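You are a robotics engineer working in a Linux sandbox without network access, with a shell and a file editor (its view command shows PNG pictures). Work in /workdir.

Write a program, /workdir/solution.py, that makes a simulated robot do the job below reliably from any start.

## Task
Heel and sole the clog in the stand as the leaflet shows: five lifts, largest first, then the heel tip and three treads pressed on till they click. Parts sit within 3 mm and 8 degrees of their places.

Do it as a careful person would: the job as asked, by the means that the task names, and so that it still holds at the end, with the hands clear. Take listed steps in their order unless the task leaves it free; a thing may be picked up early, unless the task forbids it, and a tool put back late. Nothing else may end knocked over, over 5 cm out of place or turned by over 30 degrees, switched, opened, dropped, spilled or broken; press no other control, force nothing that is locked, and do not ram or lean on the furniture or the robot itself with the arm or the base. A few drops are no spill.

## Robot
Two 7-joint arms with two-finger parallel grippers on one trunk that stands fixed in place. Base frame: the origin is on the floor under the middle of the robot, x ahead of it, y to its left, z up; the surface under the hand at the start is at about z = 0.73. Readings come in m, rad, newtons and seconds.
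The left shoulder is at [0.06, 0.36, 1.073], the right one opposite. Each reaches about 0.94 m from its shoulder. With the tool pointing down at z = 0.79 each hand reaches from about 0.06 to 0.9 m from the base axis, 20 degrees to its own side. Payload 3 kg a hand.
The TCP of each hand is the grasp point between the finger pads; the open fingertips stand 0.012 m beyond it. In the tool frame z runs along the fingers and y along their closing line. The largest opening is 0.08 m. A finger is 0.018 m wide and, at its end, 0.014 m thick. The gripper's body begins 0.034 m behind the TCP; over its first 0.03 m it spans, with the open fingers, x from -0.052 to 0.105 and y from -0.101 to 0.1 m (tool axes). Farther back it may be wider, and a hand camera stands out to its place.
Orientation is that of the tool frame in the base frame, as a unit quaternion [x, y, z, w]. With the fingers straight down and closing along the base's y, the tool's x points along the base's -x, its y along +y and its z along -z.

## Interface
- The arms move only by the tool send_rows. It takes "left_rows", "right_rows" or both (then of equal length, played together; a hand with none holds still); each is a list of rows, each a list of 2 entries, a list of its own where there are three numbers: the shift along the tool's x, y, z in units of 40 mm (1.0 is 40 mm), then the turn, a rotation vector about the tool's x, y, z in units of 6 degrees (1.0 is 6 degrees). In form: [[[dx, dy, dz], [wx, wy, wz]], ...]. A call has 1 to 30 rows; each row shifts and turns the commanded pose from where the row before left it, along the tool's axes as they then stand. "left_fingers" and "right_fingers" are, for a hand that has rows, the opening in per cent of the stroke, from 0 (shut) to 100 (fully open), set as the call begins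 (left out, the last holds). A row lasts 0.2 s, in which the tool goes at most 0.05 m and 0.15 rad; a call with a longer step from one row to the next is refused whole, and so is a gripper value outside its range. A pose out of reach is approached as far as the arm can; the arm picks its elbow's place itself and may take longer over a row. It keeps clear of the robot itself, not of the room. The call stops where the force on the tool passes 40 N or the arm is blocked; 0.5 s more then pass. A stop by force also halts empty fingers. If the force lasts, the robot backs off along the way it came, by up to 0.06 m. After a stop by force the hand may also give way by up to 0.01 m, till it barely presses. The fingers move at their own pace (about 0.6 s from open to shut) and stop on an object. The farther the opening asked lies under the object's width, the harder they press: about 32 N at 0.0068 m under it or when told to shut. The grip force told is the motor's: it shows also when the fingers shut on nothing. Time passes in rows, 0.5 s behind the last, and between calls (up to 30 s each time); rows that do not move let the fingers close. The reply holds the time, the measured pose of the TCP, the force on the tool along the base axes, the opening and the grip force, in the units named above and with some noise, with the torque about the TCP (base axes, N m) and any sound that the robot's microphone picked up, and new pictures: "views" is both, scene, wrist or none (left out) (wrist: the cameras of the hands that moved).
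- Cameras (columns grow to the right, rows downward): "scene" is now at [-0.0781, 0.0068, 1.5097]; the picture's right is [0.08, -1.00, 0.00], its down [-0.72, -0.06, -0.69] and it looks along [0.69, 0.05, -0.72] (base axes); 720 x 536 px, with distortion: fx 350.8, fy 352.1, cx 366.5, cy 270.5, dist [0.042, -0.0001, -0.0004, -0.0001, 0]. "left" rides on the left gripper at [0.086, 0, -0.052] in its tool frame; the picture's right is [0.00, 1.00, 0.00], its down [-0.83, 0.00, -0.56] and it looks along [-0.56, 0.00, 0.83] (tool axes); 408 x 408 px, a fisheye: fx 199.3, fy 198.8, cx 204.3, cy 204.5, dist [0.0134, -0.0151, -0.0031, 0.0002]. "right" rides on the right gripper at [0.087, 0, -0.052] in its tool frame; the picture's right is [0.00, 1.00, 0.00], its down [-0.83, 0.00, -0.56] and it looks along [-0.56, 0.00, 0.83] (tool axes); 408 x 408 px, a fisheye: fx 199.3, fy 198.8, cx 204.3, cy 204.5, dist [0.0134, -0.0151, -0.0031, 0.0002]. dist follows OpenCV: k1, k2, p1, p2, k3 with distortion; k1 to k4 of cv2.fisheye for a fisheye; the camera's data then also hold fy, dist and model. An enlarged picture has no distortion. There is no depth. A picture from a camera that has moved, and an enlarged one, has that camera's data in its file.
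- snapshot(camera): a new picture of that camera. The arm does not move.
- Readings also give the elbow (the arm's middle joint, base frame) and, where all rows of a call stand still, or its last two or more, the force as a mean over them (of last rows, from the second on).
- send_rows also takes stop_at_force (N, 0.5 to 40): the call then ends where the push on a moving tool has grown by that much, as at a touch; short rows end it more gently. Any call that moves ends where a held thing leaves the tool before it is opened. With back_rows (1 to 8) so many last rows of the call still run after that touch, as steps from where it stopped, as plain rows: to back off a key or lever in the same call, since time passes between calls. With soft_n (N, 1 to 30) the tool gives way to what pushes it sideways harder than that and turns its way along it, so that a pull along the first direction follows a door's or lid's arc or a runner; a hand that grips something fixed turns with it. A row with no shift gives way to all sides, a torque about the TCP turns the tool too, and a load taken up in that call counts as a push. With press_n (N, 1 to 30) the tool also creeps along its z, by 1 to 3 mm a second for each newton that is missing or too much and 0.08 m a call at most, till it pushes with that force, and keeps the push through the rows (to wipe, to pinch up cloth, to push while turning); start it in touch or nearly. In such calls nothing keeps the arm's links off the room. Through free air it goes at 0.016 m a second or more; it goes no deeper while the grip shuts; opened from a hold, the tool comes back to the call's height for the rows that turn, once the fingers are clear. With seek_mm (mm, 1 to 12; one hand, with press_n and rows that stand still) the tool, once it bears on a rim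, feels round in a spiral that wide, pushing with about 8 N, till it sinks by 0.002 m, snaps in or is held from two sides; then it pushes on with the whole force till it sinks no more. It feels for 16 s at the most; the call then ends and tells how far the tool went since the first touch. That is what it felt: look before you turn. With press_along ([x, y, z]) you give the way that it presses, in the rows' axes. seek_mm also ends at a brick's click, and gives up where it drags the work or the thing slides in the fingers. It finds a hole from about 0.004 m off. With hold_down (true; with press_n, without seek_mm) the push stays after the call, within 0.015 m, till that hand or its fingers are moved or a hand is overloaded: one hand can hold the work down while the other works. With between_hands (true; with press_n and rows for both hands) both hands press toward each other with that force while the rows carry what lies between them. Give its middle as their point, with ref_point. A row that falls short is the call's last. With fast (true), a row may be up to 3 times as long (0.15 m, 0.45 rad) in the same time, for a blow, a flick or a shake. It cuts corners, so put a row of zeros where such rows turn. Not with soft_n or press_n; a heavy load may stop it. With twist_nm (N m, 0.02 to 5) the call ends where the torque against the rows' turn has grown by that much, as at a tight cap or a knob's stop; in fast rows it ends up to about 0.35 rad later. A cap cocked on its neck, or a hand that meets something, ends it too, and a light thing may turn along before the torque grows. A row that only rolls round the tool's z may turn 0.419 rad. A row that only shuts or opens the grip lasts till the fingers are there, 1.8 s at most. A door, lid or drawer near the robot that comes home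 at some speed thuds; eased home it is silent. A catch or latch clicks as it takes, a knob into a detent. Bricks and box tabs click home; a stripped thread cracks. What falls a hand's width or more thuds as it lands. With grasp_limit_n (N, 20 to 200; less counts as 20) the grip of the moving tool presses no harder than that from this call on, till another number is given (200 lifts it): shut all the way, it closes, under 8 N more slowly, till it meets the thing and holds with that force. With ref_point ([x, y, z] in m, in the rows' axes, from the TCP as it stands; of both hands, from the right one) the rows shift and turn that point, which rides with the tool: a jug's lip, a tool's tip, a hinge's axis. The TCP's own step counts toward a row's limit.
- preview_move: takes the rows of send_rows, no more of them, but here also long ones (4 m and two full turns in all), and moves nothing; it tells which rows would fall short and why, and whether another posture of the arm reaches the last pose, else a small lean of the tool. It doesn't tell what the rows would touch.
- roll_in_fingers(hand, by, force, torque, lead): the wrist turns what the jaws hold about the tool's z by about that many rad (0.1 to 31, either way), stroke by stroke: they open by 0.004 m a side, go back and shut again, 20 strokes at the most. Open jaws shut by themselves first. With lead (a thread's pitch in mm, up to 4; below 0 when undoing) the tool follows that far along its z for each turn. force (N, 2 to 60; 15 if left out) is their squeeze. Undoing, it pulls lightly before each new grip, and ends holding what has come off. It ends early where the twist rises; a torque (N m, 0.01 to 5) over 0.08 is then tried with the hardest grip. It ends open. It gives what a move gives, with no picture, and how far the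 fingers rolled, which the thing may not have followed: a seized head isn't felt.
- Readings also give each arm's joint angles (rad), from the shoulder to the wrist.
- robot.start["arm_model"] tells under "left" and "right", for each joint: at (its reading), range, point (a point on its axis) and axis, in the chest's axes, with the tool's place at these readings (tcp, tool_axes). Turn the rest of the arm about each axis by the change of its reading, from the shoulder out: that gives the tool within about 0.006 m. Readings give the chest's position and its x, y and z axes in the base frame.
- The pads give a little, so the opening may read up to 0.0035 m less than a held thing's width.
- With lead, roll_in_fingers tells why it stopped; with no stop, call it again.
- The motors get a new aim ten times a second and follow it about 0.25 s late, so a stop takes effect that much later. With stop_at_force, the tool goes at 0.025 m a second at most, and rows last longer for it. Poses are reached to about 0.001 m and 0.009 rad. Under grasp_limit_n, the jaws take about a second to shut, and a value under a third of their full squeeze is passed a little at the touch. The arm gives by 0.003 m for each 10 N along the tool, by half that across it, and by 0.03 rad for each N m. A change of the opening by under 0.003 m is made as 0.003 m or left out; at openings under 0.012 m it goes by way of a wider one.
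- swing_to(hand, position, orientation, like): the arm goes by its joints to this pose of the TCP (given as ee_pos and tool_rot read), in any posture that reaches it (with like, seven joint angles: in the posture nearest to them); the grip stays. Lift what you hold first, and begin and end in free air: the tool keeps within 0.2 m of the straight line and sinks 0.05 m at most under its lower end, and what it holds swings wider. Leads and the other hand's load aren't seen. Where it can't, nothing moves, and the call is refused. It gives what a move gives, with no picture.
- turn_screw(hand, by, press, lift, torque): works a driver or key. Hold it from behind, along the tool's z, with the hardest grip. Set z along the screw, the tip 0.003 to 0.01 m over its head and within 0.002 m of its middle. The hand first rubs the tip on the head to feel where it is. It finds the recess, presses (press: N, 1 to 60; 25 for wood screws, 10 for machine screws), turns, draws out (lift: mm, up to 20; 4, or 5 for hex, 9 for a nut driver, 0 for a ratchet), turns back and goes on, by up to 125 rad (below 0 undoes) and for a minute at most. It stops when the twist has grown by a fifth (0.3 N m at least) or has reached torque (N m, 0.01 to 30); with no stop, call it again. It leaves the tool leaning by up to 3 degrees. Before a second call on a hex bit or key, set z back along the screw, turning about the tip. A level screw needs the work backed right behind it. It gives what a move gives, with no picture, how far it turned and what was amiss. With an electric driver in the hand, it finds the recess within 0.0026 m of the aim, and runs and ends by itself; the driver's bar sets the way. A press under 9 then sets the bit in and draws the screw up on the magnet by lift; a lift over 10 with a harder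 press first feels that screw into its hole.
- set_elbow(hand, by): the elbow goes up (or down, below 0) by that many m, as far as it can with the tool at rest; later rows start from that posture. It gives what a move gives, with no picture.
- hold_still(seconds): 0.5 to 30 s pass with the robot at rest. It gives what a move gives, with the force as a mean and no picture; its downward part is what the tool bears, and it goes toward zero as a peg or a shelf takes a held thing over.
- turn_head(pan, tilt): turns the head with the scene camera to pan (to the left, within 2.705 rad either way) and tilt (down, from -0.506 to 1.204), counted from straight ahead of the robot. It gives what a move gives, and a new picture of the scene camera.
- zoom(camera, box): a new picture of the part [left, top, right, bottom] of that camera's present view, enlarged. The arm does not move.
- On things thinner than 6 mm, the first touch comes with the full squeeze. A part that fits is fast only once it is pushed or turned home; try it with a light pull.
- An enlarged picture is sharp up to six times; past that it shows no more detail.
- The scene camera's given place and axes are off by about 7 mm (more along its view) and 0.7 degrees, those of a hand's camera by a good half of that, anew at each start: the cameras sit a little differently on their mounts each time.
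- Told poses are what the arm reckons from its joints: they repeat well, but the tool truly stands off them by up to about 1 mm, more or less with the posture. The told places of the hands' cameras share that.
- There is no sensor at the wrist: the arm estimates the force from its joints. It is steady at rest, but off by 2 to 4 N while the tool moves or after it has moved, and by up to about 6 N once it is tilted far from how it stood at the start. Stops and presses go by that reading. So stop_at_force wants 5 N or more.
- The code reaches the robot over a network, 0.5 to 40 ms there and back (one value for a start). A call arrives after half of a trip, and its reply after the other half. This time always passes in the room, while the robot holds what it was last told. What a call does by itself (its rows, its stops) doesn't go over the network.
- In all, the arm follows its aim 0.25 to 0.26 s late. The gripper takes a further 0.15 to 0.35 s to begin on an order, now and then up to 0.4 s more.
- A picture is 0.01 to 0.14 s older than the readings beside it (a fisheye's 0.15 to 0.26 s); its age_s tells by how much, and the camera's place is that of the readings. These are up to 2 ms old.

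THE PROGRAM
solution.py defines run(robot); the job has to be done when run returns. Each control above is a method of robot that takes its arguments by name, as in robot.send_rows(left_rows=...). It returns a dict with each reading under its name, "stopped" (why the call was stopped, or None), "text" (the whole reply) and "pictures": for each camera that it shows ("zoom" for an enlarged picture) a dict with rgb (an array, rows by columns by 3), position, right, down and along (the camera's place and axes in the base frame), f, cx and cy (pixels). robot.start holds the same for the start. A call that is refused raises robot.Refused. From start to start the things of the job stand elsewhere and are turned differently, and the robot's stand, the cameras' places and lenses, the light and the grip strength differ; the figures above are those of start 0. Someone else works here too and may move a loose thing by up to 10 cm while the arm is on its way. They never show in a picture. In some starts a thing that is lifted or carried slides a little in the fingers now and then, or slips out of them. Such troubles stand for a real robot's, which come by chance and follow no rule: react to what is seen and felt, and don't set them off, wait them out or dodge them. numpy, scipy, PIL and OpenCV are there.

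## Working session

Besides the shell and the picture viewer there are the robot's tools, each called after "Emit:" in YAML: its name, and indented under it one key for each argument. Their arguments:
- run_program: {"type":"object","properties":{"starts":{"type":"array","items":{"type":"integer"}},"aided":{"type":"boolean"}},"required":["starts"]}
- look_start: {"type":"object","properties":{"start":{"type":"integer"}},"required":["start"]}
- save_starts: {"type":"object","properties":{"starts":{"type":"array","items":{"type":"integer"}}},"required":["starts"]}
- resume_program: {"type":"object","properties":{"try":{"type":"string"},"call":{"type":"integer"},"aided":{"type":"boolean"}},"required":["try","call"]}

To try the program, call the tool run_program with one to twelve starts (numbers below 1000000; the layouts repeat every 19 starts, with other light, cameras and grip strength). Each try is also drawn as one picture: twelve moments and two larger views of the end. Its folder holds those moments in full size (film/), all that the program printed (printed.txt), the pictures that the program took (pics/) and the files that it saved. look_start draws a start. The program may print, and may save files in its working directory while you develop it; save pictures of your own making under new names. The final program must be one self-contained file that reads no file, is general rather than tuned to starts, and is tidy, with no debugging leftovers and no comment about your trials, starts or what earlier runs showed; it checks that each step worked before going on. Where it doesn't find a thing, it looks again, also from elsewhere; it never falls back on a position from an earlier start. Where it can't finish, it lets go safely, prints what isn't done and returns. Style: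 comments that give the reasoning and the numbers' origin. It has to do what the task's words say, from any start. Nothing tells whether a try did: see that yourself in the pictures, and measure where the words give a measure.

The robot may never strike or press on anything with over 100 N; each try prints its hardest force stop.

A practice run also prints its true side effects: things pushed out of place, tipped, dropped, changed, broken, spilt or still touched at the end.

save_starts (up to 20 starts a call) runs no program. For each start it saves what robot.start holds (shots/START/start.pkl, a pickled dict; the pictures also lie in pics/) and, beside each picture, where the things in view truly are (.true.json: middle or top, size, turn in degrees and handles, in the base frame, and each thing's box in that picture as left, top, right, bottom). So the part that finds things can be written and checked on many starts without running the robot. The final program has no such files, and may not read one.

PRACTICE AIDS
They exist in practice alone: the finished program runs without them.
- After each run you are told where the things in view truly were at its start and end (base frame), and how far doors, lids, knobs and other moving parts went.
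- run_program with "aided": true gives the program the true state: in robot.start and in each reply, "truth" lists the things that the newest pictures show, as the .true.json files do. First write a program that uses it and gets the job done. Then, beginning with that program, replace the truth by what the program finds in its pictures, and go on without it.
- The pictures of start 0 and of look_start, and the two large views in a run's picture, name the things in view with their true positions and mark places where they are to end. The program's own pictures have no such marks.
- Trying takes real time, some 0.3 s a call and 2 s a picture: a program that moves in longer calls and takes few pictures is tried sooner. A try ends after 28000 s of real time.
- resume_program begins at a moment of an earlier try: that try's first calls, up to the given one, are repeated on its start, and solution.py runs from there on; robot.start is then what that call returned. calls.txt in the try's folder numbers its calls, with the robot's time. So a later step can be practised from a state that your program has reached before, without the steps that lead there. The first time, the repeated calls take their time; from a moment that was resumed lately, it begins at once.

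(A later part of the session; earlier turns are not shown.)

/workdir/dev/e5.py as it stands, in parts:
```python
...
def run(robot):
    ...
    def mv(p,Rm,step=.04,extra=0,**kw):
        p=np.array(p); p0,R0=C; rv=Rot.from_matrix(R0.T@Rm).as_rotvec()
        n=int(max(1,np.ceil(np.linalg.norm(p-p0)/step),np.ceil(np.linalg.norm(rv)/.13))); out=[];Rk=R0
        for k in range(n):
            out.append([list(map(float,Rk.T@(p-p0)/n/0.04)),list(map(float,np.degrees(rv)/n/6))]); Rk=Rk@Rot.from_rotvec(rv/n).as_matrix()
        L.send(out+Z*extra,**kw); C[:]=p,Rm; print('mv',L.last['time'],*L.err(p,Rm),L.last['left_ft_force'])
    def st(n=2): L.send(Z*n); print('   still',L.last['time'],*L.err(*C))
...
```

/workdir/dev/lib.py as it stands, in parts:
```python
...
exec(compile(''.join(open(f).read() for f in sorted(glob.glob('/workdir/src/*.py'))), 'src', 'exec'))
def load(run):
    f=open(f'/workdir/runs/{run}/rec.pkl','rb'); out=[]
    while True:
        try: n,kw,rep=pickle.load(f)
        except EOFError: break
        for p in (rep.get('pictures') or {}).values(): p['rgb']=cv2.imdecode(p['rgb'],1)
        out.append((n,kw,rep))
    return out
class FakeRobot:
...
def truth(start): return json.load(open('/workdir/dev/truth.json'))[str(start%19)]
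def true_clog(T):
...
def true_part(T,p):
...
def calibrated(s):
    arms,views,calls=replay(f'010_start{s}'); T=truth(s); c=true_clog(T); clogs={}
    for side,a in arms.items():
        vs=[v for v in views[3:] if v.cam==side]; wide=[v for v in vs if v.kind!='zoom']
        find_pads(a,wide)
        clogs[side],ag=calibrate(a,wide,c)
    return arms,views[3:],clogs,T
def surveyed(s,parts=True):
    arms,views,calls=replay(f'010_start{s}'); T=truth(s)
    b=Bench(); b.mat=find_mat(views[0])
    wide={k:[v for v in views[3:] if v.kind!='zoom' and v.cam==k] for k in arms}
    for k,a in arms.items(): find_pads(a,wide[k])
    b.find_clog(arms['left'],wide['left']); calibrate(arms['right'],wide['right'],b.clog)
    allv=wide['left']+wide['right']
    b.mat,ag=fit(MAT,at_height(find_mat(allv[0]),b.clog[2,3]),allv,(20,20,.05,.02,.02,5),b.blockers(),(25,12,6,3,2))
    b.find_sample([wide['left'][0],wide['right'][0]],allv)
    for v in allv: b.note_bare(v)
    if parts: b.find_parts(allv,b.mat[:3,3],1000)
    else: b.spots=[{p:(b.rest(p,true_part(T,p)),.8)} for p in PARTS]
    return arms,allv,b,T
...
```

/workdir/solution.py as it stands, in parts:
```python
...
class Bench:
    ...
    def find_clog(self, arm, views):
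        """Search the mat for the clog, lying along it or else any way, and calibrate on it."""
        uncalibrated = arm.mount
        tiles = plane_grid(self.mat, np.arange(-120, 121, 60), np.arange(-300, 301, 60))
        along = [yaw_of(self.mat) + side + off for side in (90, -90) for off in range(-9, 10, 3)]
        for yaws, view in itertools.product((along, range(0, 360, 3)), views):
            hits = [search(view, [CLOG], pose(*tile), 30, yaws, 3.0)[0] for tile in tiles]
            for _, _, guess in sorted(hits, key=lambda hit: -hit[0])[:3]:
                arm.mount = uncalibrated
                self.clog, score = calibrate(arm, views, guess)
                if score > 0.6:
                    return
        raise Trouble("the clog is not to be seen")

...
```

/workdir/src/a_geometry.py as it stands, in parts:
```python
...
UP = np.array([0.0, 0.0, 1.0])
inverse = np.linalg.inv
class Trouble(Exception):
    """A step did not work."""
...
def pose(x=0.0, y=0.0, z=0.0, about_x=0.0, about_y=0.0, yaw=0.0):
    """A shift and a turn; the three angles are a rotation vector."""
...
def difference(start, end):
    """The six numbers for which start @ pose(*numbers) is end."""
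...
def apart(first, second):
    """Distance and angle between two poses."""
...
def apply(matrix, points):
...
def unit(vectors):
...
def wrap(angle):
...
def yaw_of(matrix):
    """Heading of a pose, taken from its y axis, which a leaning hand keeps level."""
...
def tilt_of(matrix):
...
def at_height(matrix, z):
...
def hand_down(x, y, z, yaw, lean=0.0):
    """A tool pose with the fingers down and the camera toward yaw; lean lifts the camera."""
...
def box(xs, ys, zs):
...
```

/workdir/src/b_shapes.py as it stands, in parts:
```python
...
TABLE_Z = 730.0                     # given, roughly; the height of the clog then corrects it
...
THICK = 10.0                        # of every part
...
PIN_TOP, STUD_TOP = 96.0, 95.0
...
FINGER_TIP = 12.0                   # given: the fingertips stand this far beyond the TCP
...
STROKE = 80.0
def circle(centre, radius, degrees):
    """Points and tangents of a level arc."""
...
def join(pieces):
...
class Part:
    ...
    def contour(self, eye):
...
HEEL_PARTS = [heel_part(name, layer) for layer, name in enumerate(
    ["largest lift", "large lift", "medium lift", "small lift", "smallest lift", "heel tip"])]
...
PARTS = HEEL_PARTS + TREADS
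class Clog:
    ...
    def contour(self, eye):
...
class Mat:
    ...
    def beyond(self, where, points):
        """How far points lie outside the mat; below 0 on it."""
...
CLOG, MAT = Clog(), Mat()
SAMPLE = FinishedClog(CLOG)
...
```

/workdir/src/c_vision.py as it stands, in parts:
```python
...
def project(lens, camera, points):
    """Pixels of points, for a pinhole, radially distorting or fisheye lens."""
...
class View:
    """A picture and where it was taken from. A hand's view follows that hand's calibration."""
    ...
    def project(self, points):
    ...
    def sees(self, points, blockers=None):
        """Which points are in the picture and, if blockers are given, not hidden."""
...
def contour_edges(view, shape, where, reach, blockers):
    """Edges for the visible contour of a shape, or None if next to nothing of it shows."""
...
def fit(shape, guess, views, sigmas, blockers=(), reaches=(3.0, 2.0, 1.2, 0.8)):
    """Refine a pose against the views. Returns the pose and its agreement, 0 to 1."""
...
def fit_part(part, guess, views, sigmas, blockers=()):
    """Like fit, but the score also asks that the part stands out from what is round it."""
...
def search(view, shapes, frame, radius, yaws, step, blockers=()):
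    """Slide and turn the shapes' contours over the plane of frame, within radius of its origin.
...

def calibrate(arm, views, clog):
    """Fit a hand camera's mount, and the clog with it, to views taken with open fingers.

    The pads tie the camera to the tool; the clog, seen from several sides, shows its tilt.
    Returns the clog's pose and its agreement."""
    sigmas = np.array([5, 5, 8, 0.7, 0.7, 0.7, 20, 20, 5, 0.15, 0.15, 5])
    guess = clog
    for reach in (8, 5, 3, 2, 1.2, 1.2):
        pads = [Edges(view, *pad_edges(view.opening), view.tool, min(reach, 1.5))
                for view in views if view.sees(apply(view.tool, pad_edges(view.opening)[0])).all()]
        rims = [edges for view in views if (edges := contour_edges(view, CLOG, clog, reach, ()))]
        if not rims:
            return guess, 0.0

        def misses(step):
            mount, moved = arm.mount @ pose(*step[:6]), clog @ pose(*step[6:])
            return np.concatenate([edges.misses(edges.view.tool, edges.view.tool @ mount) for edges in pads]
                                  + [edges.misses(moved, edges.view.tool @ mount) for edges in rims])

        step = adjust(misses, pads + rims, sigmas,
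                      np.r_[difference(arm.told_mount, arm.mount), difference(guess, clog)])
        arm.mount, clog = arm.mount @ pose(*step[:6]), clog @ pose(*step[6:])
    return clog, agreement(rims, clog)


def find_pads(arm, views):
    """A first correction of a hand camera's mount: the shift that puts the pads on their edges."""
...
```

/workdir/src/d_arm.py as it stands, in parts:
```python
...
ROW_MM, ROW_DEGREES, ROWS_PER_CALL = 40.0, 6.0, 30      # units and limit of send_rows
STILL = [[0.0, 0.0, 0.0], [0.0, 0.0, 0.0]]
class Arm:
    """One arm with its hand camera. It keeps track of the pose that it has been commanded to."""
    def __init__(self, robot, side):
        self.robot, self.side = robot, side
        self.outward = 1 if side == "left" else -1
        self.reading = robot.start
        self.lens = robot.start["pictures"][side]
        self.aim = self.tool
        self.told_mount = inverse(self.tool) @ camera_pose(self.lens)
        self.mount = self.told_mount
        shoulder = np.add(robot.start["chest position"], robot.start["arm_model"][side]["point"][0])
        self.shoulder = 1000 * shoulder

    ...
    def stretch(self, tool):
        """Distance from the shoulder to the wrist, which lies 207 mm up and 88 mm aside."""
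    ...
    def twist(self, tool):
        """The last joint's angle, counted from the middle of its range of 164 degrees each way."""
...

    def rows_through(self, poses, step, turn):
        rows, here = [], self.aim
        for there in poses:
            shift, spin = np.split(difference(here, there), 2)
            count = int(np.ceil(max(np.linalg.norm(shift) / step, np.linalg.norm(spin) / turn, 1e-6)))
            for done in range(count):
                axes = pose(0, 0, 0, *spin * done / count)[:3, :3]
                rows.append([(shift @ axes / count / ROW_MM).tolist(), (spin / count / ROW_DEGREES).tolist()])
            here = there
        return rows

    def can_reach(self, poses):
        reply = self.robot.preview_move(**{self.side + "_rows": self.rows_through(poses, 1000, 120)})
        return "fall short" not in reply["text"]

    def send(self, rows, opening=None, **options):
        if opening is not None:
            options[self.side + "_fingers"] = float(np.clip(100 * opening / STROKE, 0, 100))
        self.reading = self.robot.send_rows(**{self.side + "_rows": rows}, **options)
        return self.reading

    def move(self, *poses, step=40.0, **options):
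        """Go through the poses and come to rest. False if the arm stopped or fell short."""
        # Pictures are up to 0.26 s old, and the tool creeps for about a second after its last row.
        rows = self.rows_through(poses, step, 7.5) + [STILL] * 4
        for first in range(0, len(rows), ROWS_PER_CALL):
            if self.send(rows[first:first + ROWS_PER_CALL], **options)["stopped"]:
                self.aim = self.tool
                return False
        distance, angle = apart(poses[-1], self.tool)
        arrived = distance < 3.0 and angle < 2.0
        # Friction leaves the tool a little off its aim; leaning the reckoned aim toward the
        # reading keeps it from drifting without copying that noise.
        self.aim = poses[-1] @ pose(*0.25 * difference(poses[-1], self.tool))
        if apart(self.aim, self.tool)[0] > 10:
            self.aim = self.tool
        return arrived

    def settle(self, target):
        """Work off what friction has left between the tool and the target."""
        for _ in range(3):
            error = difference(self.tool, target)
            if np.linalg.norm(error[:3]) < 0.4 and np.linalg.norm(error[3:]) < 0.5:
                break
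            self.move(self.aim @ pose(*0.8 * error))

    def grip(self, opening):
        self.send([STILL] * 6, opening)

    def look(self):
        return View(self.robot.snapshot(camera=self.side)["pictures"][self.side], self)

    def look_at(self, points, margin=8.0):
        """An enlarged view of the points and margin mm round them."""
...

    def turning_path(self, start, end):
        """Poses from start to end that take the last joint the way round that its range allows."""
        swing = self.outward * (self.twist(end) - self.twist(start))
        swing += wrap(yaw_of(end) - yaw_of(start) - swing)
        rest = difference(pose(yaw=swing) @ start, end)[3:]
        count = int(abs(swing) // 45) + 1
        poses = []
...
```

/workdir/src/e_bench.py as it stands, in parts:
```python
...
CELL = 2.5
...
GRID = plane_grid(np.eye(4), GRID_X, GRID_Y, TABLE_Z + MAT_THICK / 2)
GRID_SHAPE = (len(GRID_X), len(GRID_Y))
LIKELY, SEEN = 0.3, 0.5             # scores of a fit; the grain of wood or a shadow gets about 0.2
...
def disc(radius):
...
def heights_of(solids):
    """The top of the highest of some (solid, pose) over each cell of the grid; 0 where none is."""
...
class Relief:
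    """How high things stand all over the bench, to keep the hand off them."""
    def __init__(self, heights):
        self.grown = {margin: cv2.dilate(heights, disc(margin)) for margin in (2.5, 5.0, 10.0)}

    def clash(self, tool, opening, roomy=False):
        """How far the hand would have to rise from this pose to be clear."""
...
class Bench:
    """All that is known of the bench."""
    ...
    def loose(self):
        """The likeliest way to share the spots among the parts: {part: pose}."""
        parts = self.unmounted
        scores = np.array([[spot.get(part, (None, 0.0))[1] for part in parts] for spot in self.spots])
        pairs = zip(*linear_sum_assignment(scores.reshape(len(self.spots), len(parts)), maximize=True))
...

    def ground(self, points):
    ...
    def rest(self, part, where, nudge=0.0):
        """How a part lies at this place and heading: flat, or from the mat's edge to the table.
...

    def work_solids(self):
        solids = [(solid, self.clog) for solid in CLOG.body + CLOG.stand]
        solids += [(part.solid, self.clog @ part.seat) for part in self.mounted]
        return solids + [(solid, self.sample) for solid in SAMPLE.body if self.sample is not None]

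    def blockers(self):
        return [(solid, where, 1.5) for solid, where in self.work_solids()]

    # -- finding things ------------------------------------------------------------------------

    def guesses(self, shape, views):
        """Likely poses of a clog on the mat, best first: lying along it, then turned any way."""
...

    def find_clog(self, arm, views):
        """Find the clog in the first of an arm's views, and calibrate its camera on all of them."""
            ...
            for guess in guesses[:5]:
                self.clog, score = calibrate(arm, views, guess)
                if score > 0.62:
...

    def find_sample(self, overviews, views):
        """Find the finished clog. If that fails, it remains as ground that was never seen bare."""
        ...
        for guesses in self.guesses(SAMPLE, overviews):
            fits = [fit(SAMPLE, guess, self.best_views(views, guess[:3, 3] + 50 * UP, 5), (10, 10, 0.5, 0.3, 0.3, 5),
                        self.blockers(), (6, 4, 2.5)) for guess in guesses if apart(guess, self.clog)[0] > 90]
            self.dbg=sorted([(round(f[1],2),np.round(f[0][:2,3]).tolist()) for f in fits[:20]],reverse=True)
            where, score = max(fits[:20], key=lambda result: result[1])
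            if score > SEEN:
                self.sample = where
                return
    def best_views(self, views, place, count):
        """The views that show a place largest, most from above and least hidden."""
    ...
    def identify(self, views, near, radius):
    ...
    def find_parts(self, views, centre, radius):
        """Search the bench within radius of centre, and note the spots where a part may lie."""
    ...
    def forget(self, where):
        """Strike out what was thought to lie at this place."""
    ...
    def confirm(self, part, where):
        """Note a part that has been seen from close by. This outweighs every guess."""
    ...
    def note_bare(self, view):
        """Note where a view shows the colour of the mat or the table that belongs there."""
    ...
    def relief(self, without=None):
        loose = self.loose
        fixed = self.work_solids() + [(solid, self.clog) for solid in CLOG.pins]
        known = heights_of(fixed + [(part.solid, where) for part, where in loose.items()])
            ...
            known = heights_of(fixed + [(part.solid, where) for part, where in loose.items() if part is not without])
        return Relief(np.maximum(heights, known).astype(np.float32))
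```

```bash
cd /workdir && python3 - <<'EOF'
s=open('src/e_bench.py').read()
s=s.replace('''            fits = [fit(SAMPLE, guess, self.best_views(views, guess[:3, 3] + 50 * UP, 5), (10, 10, 0.5, 0.3, 0.3, 5),
                        self.blockers(), (6, 4, 2.5)) for guess in guesses if apart(guess, self.clog)[0] > 90]
            self.dbg=sorted([(round(f[1],2),np.round(f[0][:2,3]).tolist()) for f in fits[:20]],reverse=True)
            where, score = max(fits[:20], key=lambda result: result[1])
            if score > SEEN:
''','''            guesses = [guess for guess in guesses if apart(guess, self.clog)[0] > 90][:20]
            fits = [fit(SAMPLE, guess, self.best_views(views, guess[:3, 3] + 50 * UP, 5),
                        (10, 10, 0.3, 0.2, 0.2, 5), self.blockers(), (6, 4, 2.5)) for guess in guesses]
            where, score = max(fits, key=lambda result: result[1])
            if score > 0.55:
''')
s=s.replace('''        self.grown = {margin''','''        self.heights = heights
        self.grown = {margin''')
s=s.replace('''        return Relief(np.maximum(heights, known).astype(np.float32))
''','''        return Relief(np.maximum(heights, known).astype(np.float32))

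    def free_places(self):
        """Level places with room for the fingers and the hand all round, nearest to the clog first."""
        def room(blocked):
            return CELL * cv2.distanceTransform((~blocked).astype(np.uint8), cv2.DIST_L2, 5)

        raised = self.relief().heights - self.ground(GRID).reshape(GRID_SHAPE)
        mat_edge = abs(MAT.beyond(self.mat, GRID)).reshape(GRID_SHAPE) < CELL
        free = (room((raised > 1) | mat_edge) > 62) & (room(raised > 30) > 125)
        places = GRID.reshape(*GRID_SHAPE, 3)[::8, ::8][free[::8, ::8]]
        places[:, 2] = self.ground(places)
        return places[np.argsort(np.linalg.norm(places - self.clog[:3, 3], axis=1))]
''')
open('src/e_bench.py','w').write(s)

s=open('src/d_arm.py').read()
s=s.replace('''    def rows_through(''','''    def reaches(self, tool):
        # preview_move puts the limit at a stretch of 720 mm.
        return self.stretch(tool) < 703 and abs(self.twist(tool)) < 150

    def rows_through(''')
s=s.replace('''    def can_reach(self, poses):
        reply = self.robot.preview_move(**{self.side + "_rows": self.rows_through(poses, 1000, 120)})
        return "fall short" not in reply["text"]
''','''    def previews_well(self, *poses):
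        """Whether the robot itself finds the poses in reach, one after the other."""
        path = self.turning_path(self.aim, poses[0], 90, 1000) + list(poses[1:])
        reply = self.robot.preview_move(**{self.side + "_rows": self.rows_through(path, 1000, 120)})
        return "fall short" not in reply["text"]
''')
i=s.index("    def move(self"); j=s.index("    def settle(")
s=s[:i]+'''    def move(self, *poses, step=40.0, **options):
        """Go through the poses and come to rest. False if a force or a lost load stopped the arm."""
        for _ in range(3):
            # Pictures are up to 0.26 s old, and the tool creeps for a second after its last row.
            rows = self.rows_through(poses, step, 7.5) + [STILL] * 4
            for first in range(0, len(rows), ROWS_PER_CALL):
                if self.send(rows[first:first + ROWS_PER_CALL], **options)["stopped"]:
                    self.aim = self.tool
                    return False
            distance, angle = apart(poses[-1], self.tool)
            if distance < 4.0 and angle < 2.0:
                # Friction leaves the tool a little off its aim; leaning the reckoned aim toward
                # the reading keeps it from drifting without copying that noise.
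                self.aim = poses[-1] @ pose(*0.25 * difference(poses[-1], self.tool))
                return True
            self.aim, poses = self.tool, poses[-1:]
        raise Trouble(f"the {self.side} arm falls short of its goal")

    def feel(self, goal, step):
        """Move by short rows until something is touched. True if nothing was."""
        # The force reading is off by up to 4 N in motion.
        return self.move(goal, step=step, stop_at_force=8.0)

    def press(self, force):
        """Push straight down for a while."""
        down = -self.tool[2, :3]
        self.send([STILL] * 10, press_n=force, press_along=down.tolist())
        self.aim = self.tool

'''+s[j:]
s=s.replace('''        self.reading = self.robot.send_rows(**{self.side + "_rows": rows}, **options)
''','''        self.reading = self.robot.send_rows(**{self.side + "_rows": rows}, **options)
        self.clicked |= "snap" in str(self.reading.get("heard"))
''')
s=s.replace('''        self.aim = self.tool
        self.told_mount''','''        self.aim = self.tool
        self.clicked = False                    # set when a click is heard while this arm moves
        self.told_mount''')
s=s.replace("def turning_path(self, start, end):","def turning_path(self, start, end, turn=20.0, step=80.0):")
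s=s.replace("count = int(abs(swing) // 45) + 1","count = int(max(abs(swing) / turn, apart(start, end)[0] / step)) + 1")
open('src/d_arm.py','w').write(s)
EOF
cat > src/f_job.py <<'EOF'


# ---------------------------------------------------------------------------------------------
# The job
# ---------------------------------------------------------------------------------------------

TRAVEL_Z = TABLE_Z + 160            # a carried part then clears the finished heel by 40 mm
TIP_GAP = 2.0                       # the fingertips stay this far above a part's underside
RELEASE = 8.0                       # the fingers open by this much to let go
EMPTY = 15.0                        # jaws that shut to less hold nothing: no part is under 26 mm
HELD = (3, 3, 2, 4, 4, 6)           # how far a held part may be off a guess: x, y, z and three turns


def raised(matrix, by):
    return pose(z=by) @ matrix


def span(part, grip):
    """From where to where a part reaches between the pads, along their closing line."""
    rim = apply(inverse(grip), part.rim + 4 * UP)
    between = rim[abs(rim[:, 0] - np.median(rim[:, 0]) * 0) < 11, 1]
    return between.min(), between.max()


def grips(part):
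    """Ways to take a part: (cost, the tool's pose in the part's frame, the width gripped).

    Square grips come first. Where there is no room for one, any heading and some lean will do
    to bring the part into the open."""
    ways = [(x, yaw, 4 * index // 2) for index, (x, yaw) in enumerate(part.grips)]
    ways += [(part.centroid[0], yaw, 15 + abs((yaw + 45) % 90 - 45) / 3) for yaw in range(0, 360, 10)]
    for x, yaw, cost in ways:
        rim = apply(inverse(hand_down(x, 0, 0, yaw)), part.rim)
        between = rim[abs(rim[:, 0]) < 11, 1]
        for lean in (0, 10, -10, 20, 30, 40):
            lowest = FINGER_TIP * np.cos(np.radians(lean)) + 9 * np.sin(np.radians(abs(lean)))
            grip = hand_down(x, 0, lowest + TIP_GAP, yaw, lean) @ pose(y=(between.min() + between.max()) / 2)
            yield cost + 0.6 * abs(lean), grip, np.ptp(between)


def beside(tool):
    """The pose from which the camera sees, past the held part, the posts that it is to go on."""
    return at_height(pose(*-45 * unit(tool[:3, 0] * [1, 1, 0])) @ tool, TRAVEL_Z)


class Cobbler:
    """Works through the job with one arm at a time."""

    def __init__(self, robot):
        self.robot = robot
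        self.arms = [Arm(robot, "left"), Arm(robot, "right")]
        self.arm = self.arms[0]                 # the one at work; the other is parked
        self.bench = Bench()
        self.grip = None                        # the tool's pose in the frame of the part it holds

    # -- getting about -------------------------------------------------------------------------

    def go(self, *poses):
        if not self.arm.move(*poses):
            raise Trouble(self.arm.reading["stopped"])

    def rise(self):
        if self.arm.aim[2, 3] < TRAVEL_Z - 2:
            self.go(at_height(self.arm.aim, TRAVEL_Z))

    def travel(self, goal):
        """Rise and cross over to a pose, drawing back from the leaflet if the hand must turn near it."""
        self.rise()
        arm, relief = self.arm, self.bench.clog is not None and self.bench.relief()
        for back in (pose(x=-distance) for distance in (0, 80, 160)):
            route = [back @ arm.aim] + arm.turning_path(back @ arm.aim, back @ goal) + [goal]
            if not relief or all(relief.clash(tool, STROKE) == 0 for tool in route[1:-2]):
                break
        self.go(*route)

    def park(self):
        """Draw the hand back in front of its shoulder, out of the other's way and of the head's view."""
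        self.travel(hand_down(380, 480 * self.arm.outward, TABLE_Z + 270, 180))

    def use(self, arm):
        if arm is not self.arm:
            self.park()
            self.arm = arm

    def overlook(self, place, z=TRAVEL_Z, heading=None):
        """Bring a hand camera as nearly over a place as can be."""
        relief, options = self.bench.relief(), []
        for arm, yaw, back, lean in itertools.product(self.arms, range(0, 360, 30), (80, 40, 0), (0, 20)):
            tool = hand_down(*place[:2], z, yaw) @ pose(x=-back, about_y=lean)
            turn = arm.twist(tool) - arm.twist(arm.aim) if heading is None else 5 * wrap(yaw - heading)
            cost = abs(turn) / 10 - back / 2 + lean + arm.stretch(tool) / 8 + 15 * (arm is not self.arm)
            if arm.reaches(tool):
                options.append((cost, arm, tool))
        for _, arm, tool in sorted(options, key=lambda option: option[0]):
            if relief.clash(tool, STROKE, roomy=True) == 0:
                self.use(arm)
                return self.travel(tool)
        raise Trouble("no hand gets over that place")

    # -- looking -------------------------------------------------------------------------------

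    def find_mat(self):
        for pan, tilt in ((0.0, 0.8), (0.5, 0.8), (-0.5, 0.8), (0.0, 0.5), (0.0, 1.1)):
            mat = find_mat(View(self.robot.turn_head(pan=pan, tilt=tilt)["pictures"]["scene"]))
            if mat is not None:
                return mat
        raise Trouble("the mat is not to be seen")

    def tour(self, arm, shift):
        """Views of an arm's half of the mat: an overview, two from the front, two from behind the clog."""
        self.use(arm)
        views = []
        for x, y, z, yaw in ((-60, 60, 1040, 180), (-150, 130, 950, 180), (-150, 360, 950, 180),
                             (-10, 360, 950, 0), (-10, 110, 950, 0)):
            tool = self.bench.mat @ hand_down(x + shift, arm.outward * (y + shift), z - self.bench.mat[2, 3], yaw)
            while arm.stretch(tool) > 695:
                tool = pose(*5 * unit((arm.shoulder - tool[:3, 3]) * [1, 1, 0])) @ tool
            if arm.reaches(tool):
                self.travel(tool)
                views.append(arm.look())
        find_pads(arm, views)
        return views

    def survey(self, shift=0.0):
        """Calibrate both hand cameras and find everything afresh."""
        bench = self.bench
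        if bench.mat is None:
            bench.mat = self.find_mat()
        right, left = (self.tour(arm, shift) for arm in self.arms[::-1])
        if bench.clog is None:
            if not (bench.find_clog(self.arms[0], left) or bench.find_clog(self.arms[1], right)):
                bench.mat = bench.clog = None
                raise Trouble("the clog is not to be seen")
        for arm, views in ((self.arms[1], right), (self.arms[0], left)):
            bench.clog, _ = calibrate(arm, views, bench.clog, bench.stacked())
        bench.chart(left[:1] + right[:1], left + right)

    def look_round(self, place):
        """Look at the bench round a place from three sides."""
        views = []
        for heading in (180, 300, 60):
            self.overlook(place, TRAVEL_Z + 70, heading)
            views.append(self.arm.look())
            self.bench.note_bare(views[-1])
        self.bench.find_parts(views, place, 190)

    def inspect(self, part):
        """Make sure from close by which part lies where this one is thought to, and how."""
        bench = self.bench
        near = bench.loose[part]
        self.overlook(near[:3, 3])
        view = self.arm.look_at(apply(near, box((-38, 38), (-38, 38), (5,))), 0)
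        fits = bench.identify([view], near, 12)
        found = max(fits, key=lambda candidate: fits[candidate][1])
        DBG('inspect',part.name,{p.name:round(f[1],2) for p,f in fits.items() if f[1]>.25},fits[found][0],view,found)
        if fits[found][1] < SEEN:
            bench.forget(near)
            self.look_round(near[:3, 3])
            raise Trouble("it is no longer where it was seen")
        bench.confirm(found, fits[found][0])
        if found is not part:
            raise Trouble(f"what was taken for it is the {found.name}")

    def find_posts(self, part):
        """Measure anew where the clog is, as this arm sees it in this posture, round a part's posts."""
        bench, arm = self.bench, self.arm
        window = box(part.seat[0, 3] + np.array([-32, 32]), (-36, 36), (part.seat[2, 3], PIN_TOP))
        view = arm.look_at(apply(bench.clog, window), 0)
        blockers = bench.stacked() + [(part.solid, view.tool @ inverse(self.grip), 2.0)]
        clog, score = fit(CLOG, bench.clog, [view], (2, 2, 0.4, 0.1, 0.1, 0.5), blockers)
        DBG('posts',part.name,(difference(bench.clog,clog).round(2),round(score,2)),clog,view,CLOG)
        if score < SEEN:
            raise Trouble("the clog is not where it was")
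        bench.clog = clog

    def measure_grip(self, part):
        """See how the part really sits in the fingers."""
        arm = self.arm
        if arm.opening < EMPTY:
            raise Trouble("it is not in the fingers")
        view = arm.look_at(apply(arm.tool @ inverse(self.grip), part.solid.corners), 7)
        guess = view.tool @ inverse(self.grip)
        best = fit_part(part, guess, [view], HELD)
        # It may have turned as the jaws shut, slid, or swung about their closing line.
        for swing in (0, 12, -12, 25, -25, 40, -40):
            frame = view.tool @ pose(z=6, about_y=swing) @ pose(z=-6) @ inverse(self.grip)
            hit = search(view, [part], frame, 10, range(-48, 49, 3), 1.0)[0][2]
            best = max(best, fit_part(part, hit, [view], HELD), key=lambda result: result[1])
            if best[1] > 0.65:
                break
        DBG('grip',part.name,(difference(guess,best[0]).round(2),round(best[1],2),round(arm.opening,1)),best[0],view,part)
        if best[1] < 0.4:
            raise Trouble("it is not clear how it sits in the fingers")
        self.grip = inverse(best[0]) @ view.tool

    # -- picking up and setting down -----------------------------------------------------------

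    def seating(self, arm, part, grip, width, relief):
        """The tool's pose for letting go of a part on the clog; None if this grip won't do."""
        tool = self.bench.clog @ part.seat @ grip
        if tilt_of(tool) > 14 or not (arm.reaches(tool) and arm.reaches(beside(tool))):
            return None
        # The palm meets the pins before the first lifts are down. They slide the rest of the way.
        rise = relief.clash(tool, width + RELEASE)
        return raised(tool, rise) if rise <= (PIN_TOP - THICK - part.seat[2, 3] if part.holes else 1.0) else None

    def plans(self, part):
        """The grasps that have room, best first: (arm, grip, opening)."""
        where, relief, options = self.bench.loose[part], self.bench.relief(without=part), []
        for (cost, grip, width), roomy in itertools.product(grips(part), (True, False)):
            tool, opening = where @ grip, min(STROKE, width + (11 if roomy else 7))
            arms = [arm for arm in self.arms if arm.reaches(tool) and arm.reaches(at_height(tool, TRAVEL_Z))]
            # Half the part's thickness must stay between the pads.
            if arms and (rise := relief.clash(tool, opening, roomy)) <= THICK / 2 - TIP_GAP:
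                grip = inverse(where) @ raised(tool, rise)
                for arm in arms:
                    direct = cost < 15 and self.seating(arm, part, grip, width, relief) is not None
                    options.append((cost + 3 * rise + 12 * (not roomy) + 30 * (not direct) + 3 * (arm is not self.arm)
                                    + max(0, arm.stretch(tool) - 670) / 4, arm, grip, opening))
        return [option[1:] for option in sorted(options, key=lambda option: option[0])]

    def pick(self, part):
        bench = self.bench
        self.inspect(part)
        where = bench.loose[part]
        for arm, grip, opening in self.plans(part)[:20]:
            if arm.previews_well(at_height(where @ grip, TRAVEL_Z), where @ grip):
                break
        else:
            self.look_round(where[:3, 3])
            raise Trouble("there is no room for the hand round it")
        DBG('plan',part.name,(arm.side,'yaw',round(yaw_of(grip)),'tilt',round(tilt_of(grip)),round(opening),grip[:3,3].round(1)))
        self.use(arm)
        arm.grip(opening)
        self.travel(at_height(where @ grip, TRAVEL_Z))
        if not arm.feel(raised(where @ grip, 22), 5.0):
            raise Trouble("the hand met something on its way down")
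        # A last look, for someone may have moved it meanwhile.
        view = arm.look_at(apply(where, part.solid.corners))
        seen, score = fit_part(part, where, [view], (3, 3, 0.7, 1.5, 1.5, 5), bench.blockers())
        DBG('last',part.name,(difference(where,seen).round(2),round(score,2)),seen,view,part)
        if score < 0.4 or apart(where, seen)[0] > 5:
            raise Trouble("it has moved")
        tool = pose(*(seen - where)[:3, 3]) @ where @ pose(yaw=difference(where, seen)[5]) @ grip
        if not (arm.feel(raised(tool, 14), 4.0) and arm.feel(tool, 2.0)) and arm.tool[2, 3] > tool[2, 3] + 3:
            raise Trouble("the fingers met something beside it")
        arm.grip(0)
        if arm.opening < EMPTY:
            raise Trouble("the fingers shut on nothing")
        self.grip = inverse(seen) @ arm.tool
        bench.forget(where)
        self.go(raised(arm.aim, 20))
        self.rise()
        self.measure_grip(part)

    def let_go(self):
        self.arm.grip(self.arm.opening + RELEASE + 2)
        self.grip = None
        self.rise()

    def set_down(self, part):
        """Lay the held part flat in an open place, where it can be taken with a square grip."""
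        arm, relief = self.arm, self.bench.relief()
        heading = yaw_of(arm.tool @ inverse(self.grip))
        for place, turn in itertools.product(self.bench.free_places(), (0, 45, -45, 90, -90)):
            where = pose(*place, yaw=heading + turn)
            tool = where @ self.grip
            if arm.reaches(tool) and (rise := relief.clash(tool, arm.opening + RELEASE)) < 15:
                break
        else:
            raise Trouble("there is no free place to lay it")
        DBG('setdown',part.name,(place,turn,rise))
        self.travel(at_height(tool, TRAVEL_Z))
        if arm.feel(raised(tool, rise + 12), 5.0):
            arm.feel(raised(tool, rise), 1.5)
        if arm.opening < EMPTY:
            raise Trouble("it is not in the fingers")
        self.bench.confirm(part, where)
        self.let_go()

    # -- mounting ------------------------------------------------------------------------------

    def mount(self, part):
        """Put the held part on its posts and let go. False if its grip does not allow that."""
        arm, bench, relief = self.arm, self.bench, self.bench.relief()
        over = (PIN_TOP if part in HEEL_PARTS else STUD_TOP) - part.seat[2, 3]

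        def lifted(by):
            return raised(bench.clog @ part.seat @ self.grip, by)

        def goal():
            return self.seating(arm, part, self.grip, arm.opening, relief)

        if goal() is None:
            return False
        self.travel(beside(lifted(0)))
        self.measure_grip(part)
        self.find_posts(part)
        if goal() is None:
            return False
        self.go(at_height(lifted(0), TRAVEL_Z), lifted(over + 8))
        self.measure_grip(part)
        if goal() is None:
            return False
        self.go(lifted(over + 2.5))
        arm.settle(lifted(over + 2.5))
        arm.clicked = False
        if part.holes:
            end = goal()
            arm.feel(lifted(over - 6), 1.2) and arm.feel(raised(end, 0.5), 3.0)
        else:
            arm.feel(lifted(-1), 1.0)
            DBG('touch',part.name,(difference(lifted(0),arm.tool).round(2),arm.clicked))
            for force in (18, 28):
                if not arm.clicked:
                    arm.press(force)
        DBG('down',part.name,(difference(lifted(0),arm.tool).round(2),arm.clicked,arm.reading[arm.side+'_ft_force']))
        if arm.tool[2, 3] > lifted(over - 3)[2, 3] and not arm.clicked:
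            raise Trouble("it sits on top of its posts")
        self.let_go()
        return True

    def check_seat(self, part):
        """How far the part is from its place on the clog, as a look from the side shows."""
        seat = self.bench.clog @ part.seat
        view = self.arm.look_at(apply(seat, part.solid.corners), 12)
        fits = [fit_part(part, raised(seat, z), [view], (0.7, 0.7, 3, 2, 2, 3)) for z in (0, 4, 8)]
        where, score = max(fits, key=lambda result: result[1])
        DBG('seat',part.name,(difference(seat,where).round(2),[round(f[1],2) for f in fits]),where,view,part)

    def recover(self):
        """After a mishap: keep what is still held, or else open the hand, and get clear."""
        if self.grip is None or self.arm.opening < EMPTY:
            self.grip = None
            self.arm.grip(max(self.arm.opening, 30))
        self.rise()

    def fit_on(self, part):
        for attempt in range(10):
            try:
                if self.grip is None:
                    if part not in self.bench.loose:
                        self.survey(attempt % 3 * 15)
                    if part not in self.bench.loose:
                        raise Trouble("it is not to be seen")
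                    self.pick(part)
                if self.mount(part):
                    self.check_seat(part)
                    self.bench.mounted.append(part)
                    return
                self.set_down(part)
            except Trouble as trouble:
                print(f"{part.name}: {trouble}")
                self.recover()
        raise Trouble(f"the {part.name} could not be put on")


def run(robot):
    cobbler = Cobbler(robot)
    try:
        cobbler.park()
        cobbler.arm = cobbler.arms[1]
        cobbler.park()
        for part in PARTS:
            cobbler.fit_on(part)
        cobbler.park()
    except Trouble as trouble:
        print("Not done:", trouble)
EOF
python3 - <<'EOF'
s=open('/workdir/src/f_job.py').read()
i=s.index("def span("); j=s.index("def grips(")
s=s[:i]+s[j:]
open('/workdir/src/f_job.py','w').write(s)
s=open('/workdir/src/e_bench.py').read()
s=s.replace('''    def work_solids(self):
        solids = [(solid, self.clog) for solid in CLOG.body + CLOG.stand]
        solids += [(part.solid, self.clog @ part.seat) for part in self.mounted]
        return solids + [(solid, self.sample) for solid in SAMPLE.body if self.sample is not None]

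    def blockers(self):
        return [(solid, where, 1.5) for solid, where in self.work_solids()]
''','''    def stacked(self):
        """The mounted parts, as blockers."""
        return [(part.solid, self.clog @ part.seat, 1.0) for part in self.mounted]

    def blockers(self):
        """Both clogs with all that is on them."""
        return [(solid, self.clog, 1.5) for solid in CLOG.body + CLOG.stand] + self.stacked() \\
            + [(solid, self.sample, 1.5) for solid in SAMPLE.body if self.sample is not None]
''')
s=s.replace("fixed = self.work_solids() + [(solid, self.clog) for solid in CLOG.pins]","fixed = [blocker[:2] for blocker in self.blockers()] + [(solid, self.clog) for solid in CLOG.pins]")
s=s.replace("self.clog, score = calibrate(arm, views, guess)","self.clog, score = calibrate(arm, views, guess, ())")
s=s.replace('''    def guesses(self''','''    def chart(self, overviews, views):
        """Find the mat's edges, the finished clog, the bare ground and the parts."""
        rough = find_mat(overviews[0])
        rough = at_height(self.mat if rough is None else rough, self.clog[2, 3])
        self.mat, _ = fit(MAT, rough, views, (20, 20, 0.05, 0.02, 0.02, 5), self.blockers(), (25, 12, 6, 3, 2))
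        self.find_sample(overviews, views)
        self.spots = []
        for view in views:
            self.note_bare(view)
        self.find_parts(views, self.mat[:3, 3], np.inf)

    def guesses(self''')
s=s.replace('''        loose = self.loose
        fixed''','''        loose = self.loose
        fixed''')
s=s.replace('''        parts = self.unmounted
        scores''','''        parts = self.unmounted
        scores''')
open('/workdir/src/e_bench.py','w').write(s)
s=open('/workdir/src/c_vision.py').read()
s=s.replace("def calibrate(arm, views, clog):","def calibrate(arm, views, clog, blockers):").replace("contour_edges(view, CLOG, clog, reach, ())","contour_edges(view, CLOG, clog, reach, blockers)")
open('/workdir/src/c_vision.py','w').write(s)
s=open('/workdir/dev/lib.py').read()
s=s.replace("calibrate(a,wide,c)","calibrate(a,wide,c,())").replace("wide['right'],b.clog)","wide['right'],b.clog,())")
s=s.replace("def load(run):","def DBG(*a): pass\ndef load(run):")
open('/workdir/dev/lib.py','w').write(s)
open('/workdir/dev/rec.py','a').write('''
def DBG(tag,name,info,where=None,view=None,shape=None):
    np.set_printoptions(precision=2,suppress=True,linewidth=200)
    print('[%d] %s %s %s'%(REC.n,tag,name,str(info).replace('array','').replace('np.float64','')))
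    if view is not None:
        im=np.ascontiguousarray(view.lens['rgb'][:,:,::-1]); pts=apply(where,shape.contour(apply(inverse(where),view.eye))[0])
        for u,v in view.project(pts[view.sees(pts,())]): cv2.circle(im,(int(round(u*16)),int(round(v*16))),14,(255,0,255),-1,cv2.LINE_AA,4)
        cv2.imwrite('d%03d_%s.jpg'%(REC.n,tag),im)
''')
EOF
cat > dev/t6.py <<'EOF'
import sys; sys.path.insert(0,'/workdir/dev')
from lib import *
def synthetic(s):
    st=pickle.load(open(f'/workdir/shots/{s}/start.pkl','rb')); T=truth(s); c=true_clog(T)
    k=Cobbler(FakeRobot(st)); b=k.bench; b.clog=c; b.mat=pose(*c[:3,3])@pose(55); b.sample=pose(127,-225)@c
    loc=(GRID-c[:3,3]).reshape(*GRID_SHAPE,3)
    b.bare=~((loc[...,1]>385)&(loc[...,0]>70)&(loc[...,0]<290))&(loc[...,0]>-350)
    l=T.get('clog leaflet'); lp=pose(*1000*np.array(l['centre']),yaw=l['yaw']) if l else pose(300,0)@c
    q=apply(inverse(lp),GRID).reshape(*GRID_SHAPE,3); b.pale=((abs(q[...,0])<215)&(q[...,1]>-96)).astype(int)
    b.spots=[{p:(b.rest(p,true_part(T,p)),.8)} for p in PARTS]
    return k,T
if __name__=='__main__':
  for s in range(19):
    k,T=synthetic(s); b=k.bench; out=[]; t=time.time()
    for p in PARTS:
        pl=k.plans(p); w=b.loose[p]
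        if not pl: out.append('NONE(%s %s)'%(p.name,np.round(w[:2,3]-b.clog[:2,3])))
        else:
            a,g,o=pl[0]; k.arm=a; d=k.seating(a,p,g,o-11,b.relief(without=p)) is not None
            out.append('%s%d/%d%s'%(a.side[0],yaw_of(g)%360+.5,tilt_of(g)+.5,'' if d else '*(%d)'%len(pl)))
        b.bare|=cv2.dilate(heights_of([(p.solid,w)]),disc(8))>0; b.forget(w); b.mounted.append(p)
    print(s,' '.join(out),'%.1fs'%(time.time()-t))
EOF
python3 dev/t6.py
```

```text
0 l180/0 l90/0 l180/0 l180/10 l90/40*(14) l180/0 NONE(toe plate [  32. -188.]) l90/10 r0/10 1.2s
1 r90/0 l210/30*(12) l270/10 r90/20*(18) l180/0 NONE(heel tip [117. -49.]) r10/0 r90/0 r360/0 1.0s
2 l180/0 l90/0 l180/0 r0/10 r360/0 NONE(heel tip [155. -59.]) r90/0 r90/0 r0/0 1.2s
3 l90/0 l300/10 l180/0 NONE(small lift [108. -39.]) l180/0 l270/20*(27) r270/0 r90/0 r360/0 1.0s
4 l90/0 l90/0 l180/0 l0/0*(135) l270/10 r230/10 r90/0 r90/0 r180/0*(372) 1.2s
5 l90/10 l0/0*(219) l180/0 l270/0 l0/10*(18) r360/10 r90/0 r90/0 NONE(front tread [  39. -200.]) 1.1s
6 l90/0 l180/0 l180/0 l90/30*(29) l180/0 l180/30*(14) r270/0 r90/0 r270/0*(144) 1.0s
7 l90/10 l270/10 l270/10 NONE(small lift [103.  98.]) l0/10*(84) NONE(heel tip [163.  10.]) r90/0 r270/0 r360/10 0.9s
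8 l180/0 l180/10 l180/0 l190/40*(3) l270/20*(82) l180/10 r270/0 r0/0 r0/0 1.2s
9 l180/0 l180/0 r0/0 l180/0 l110/0 l90/10 l90/0 l190/30*(13) r0/0 1.3s
10 l180/0 l360/0*(186) l180/0 l360/0*(85) l180/0 l110/0 r90/0 r180/0*(136) NONE(front tread [  35. -188.]) 1.2s
11 l180/10 l90/0 l210/30*(12) NONE(small lift [120. -46.]) l90/0 l180/10 l90/0 r10/0 r0/0 1.1s
12 l270/10 l180/0 l180/0 l270/0 l180/0 NONE(heel tip [120. -65.]) r90/0 r270/0 r0/0 1.2s
13 l180/10 l180/10 l180/0 NONE(small lift [90. -8.]) l180/10 NONE(heel tip [101. -70.]) r90/0 r90/10 r0/0 1.2s
14 l180/0 l0/10*(60) l180/0 l180/10 l180/0 l0/20*(73) NONE(toe plate [  23. -194.]) r270/0 r270/0*(158) 1.2s
15 l180/0 l90/0 l180/0 r360/0 l0/30*(43) r180/10*(5) r0/10 r90/0 r0/0 1.3s
16 l90/0 l180/0 l90/0 l270/10 l360/10*(29) r20/10 r90/0 r90/0 r360/0 1.2s
17 l270/0 l180/0 l180/10 l170/0 l180/10 NONE(heel tip [120. -64.]) NONE(toe plate [  48. -175.]) l90/0 r260/0*(43) 1.2s
18 l180/0 l270/0 l180/0 r270/10 NONE(smallest lift [196. 237.]) r140/10*(1) r90/0 r90/0 r360/0 1.3s
```

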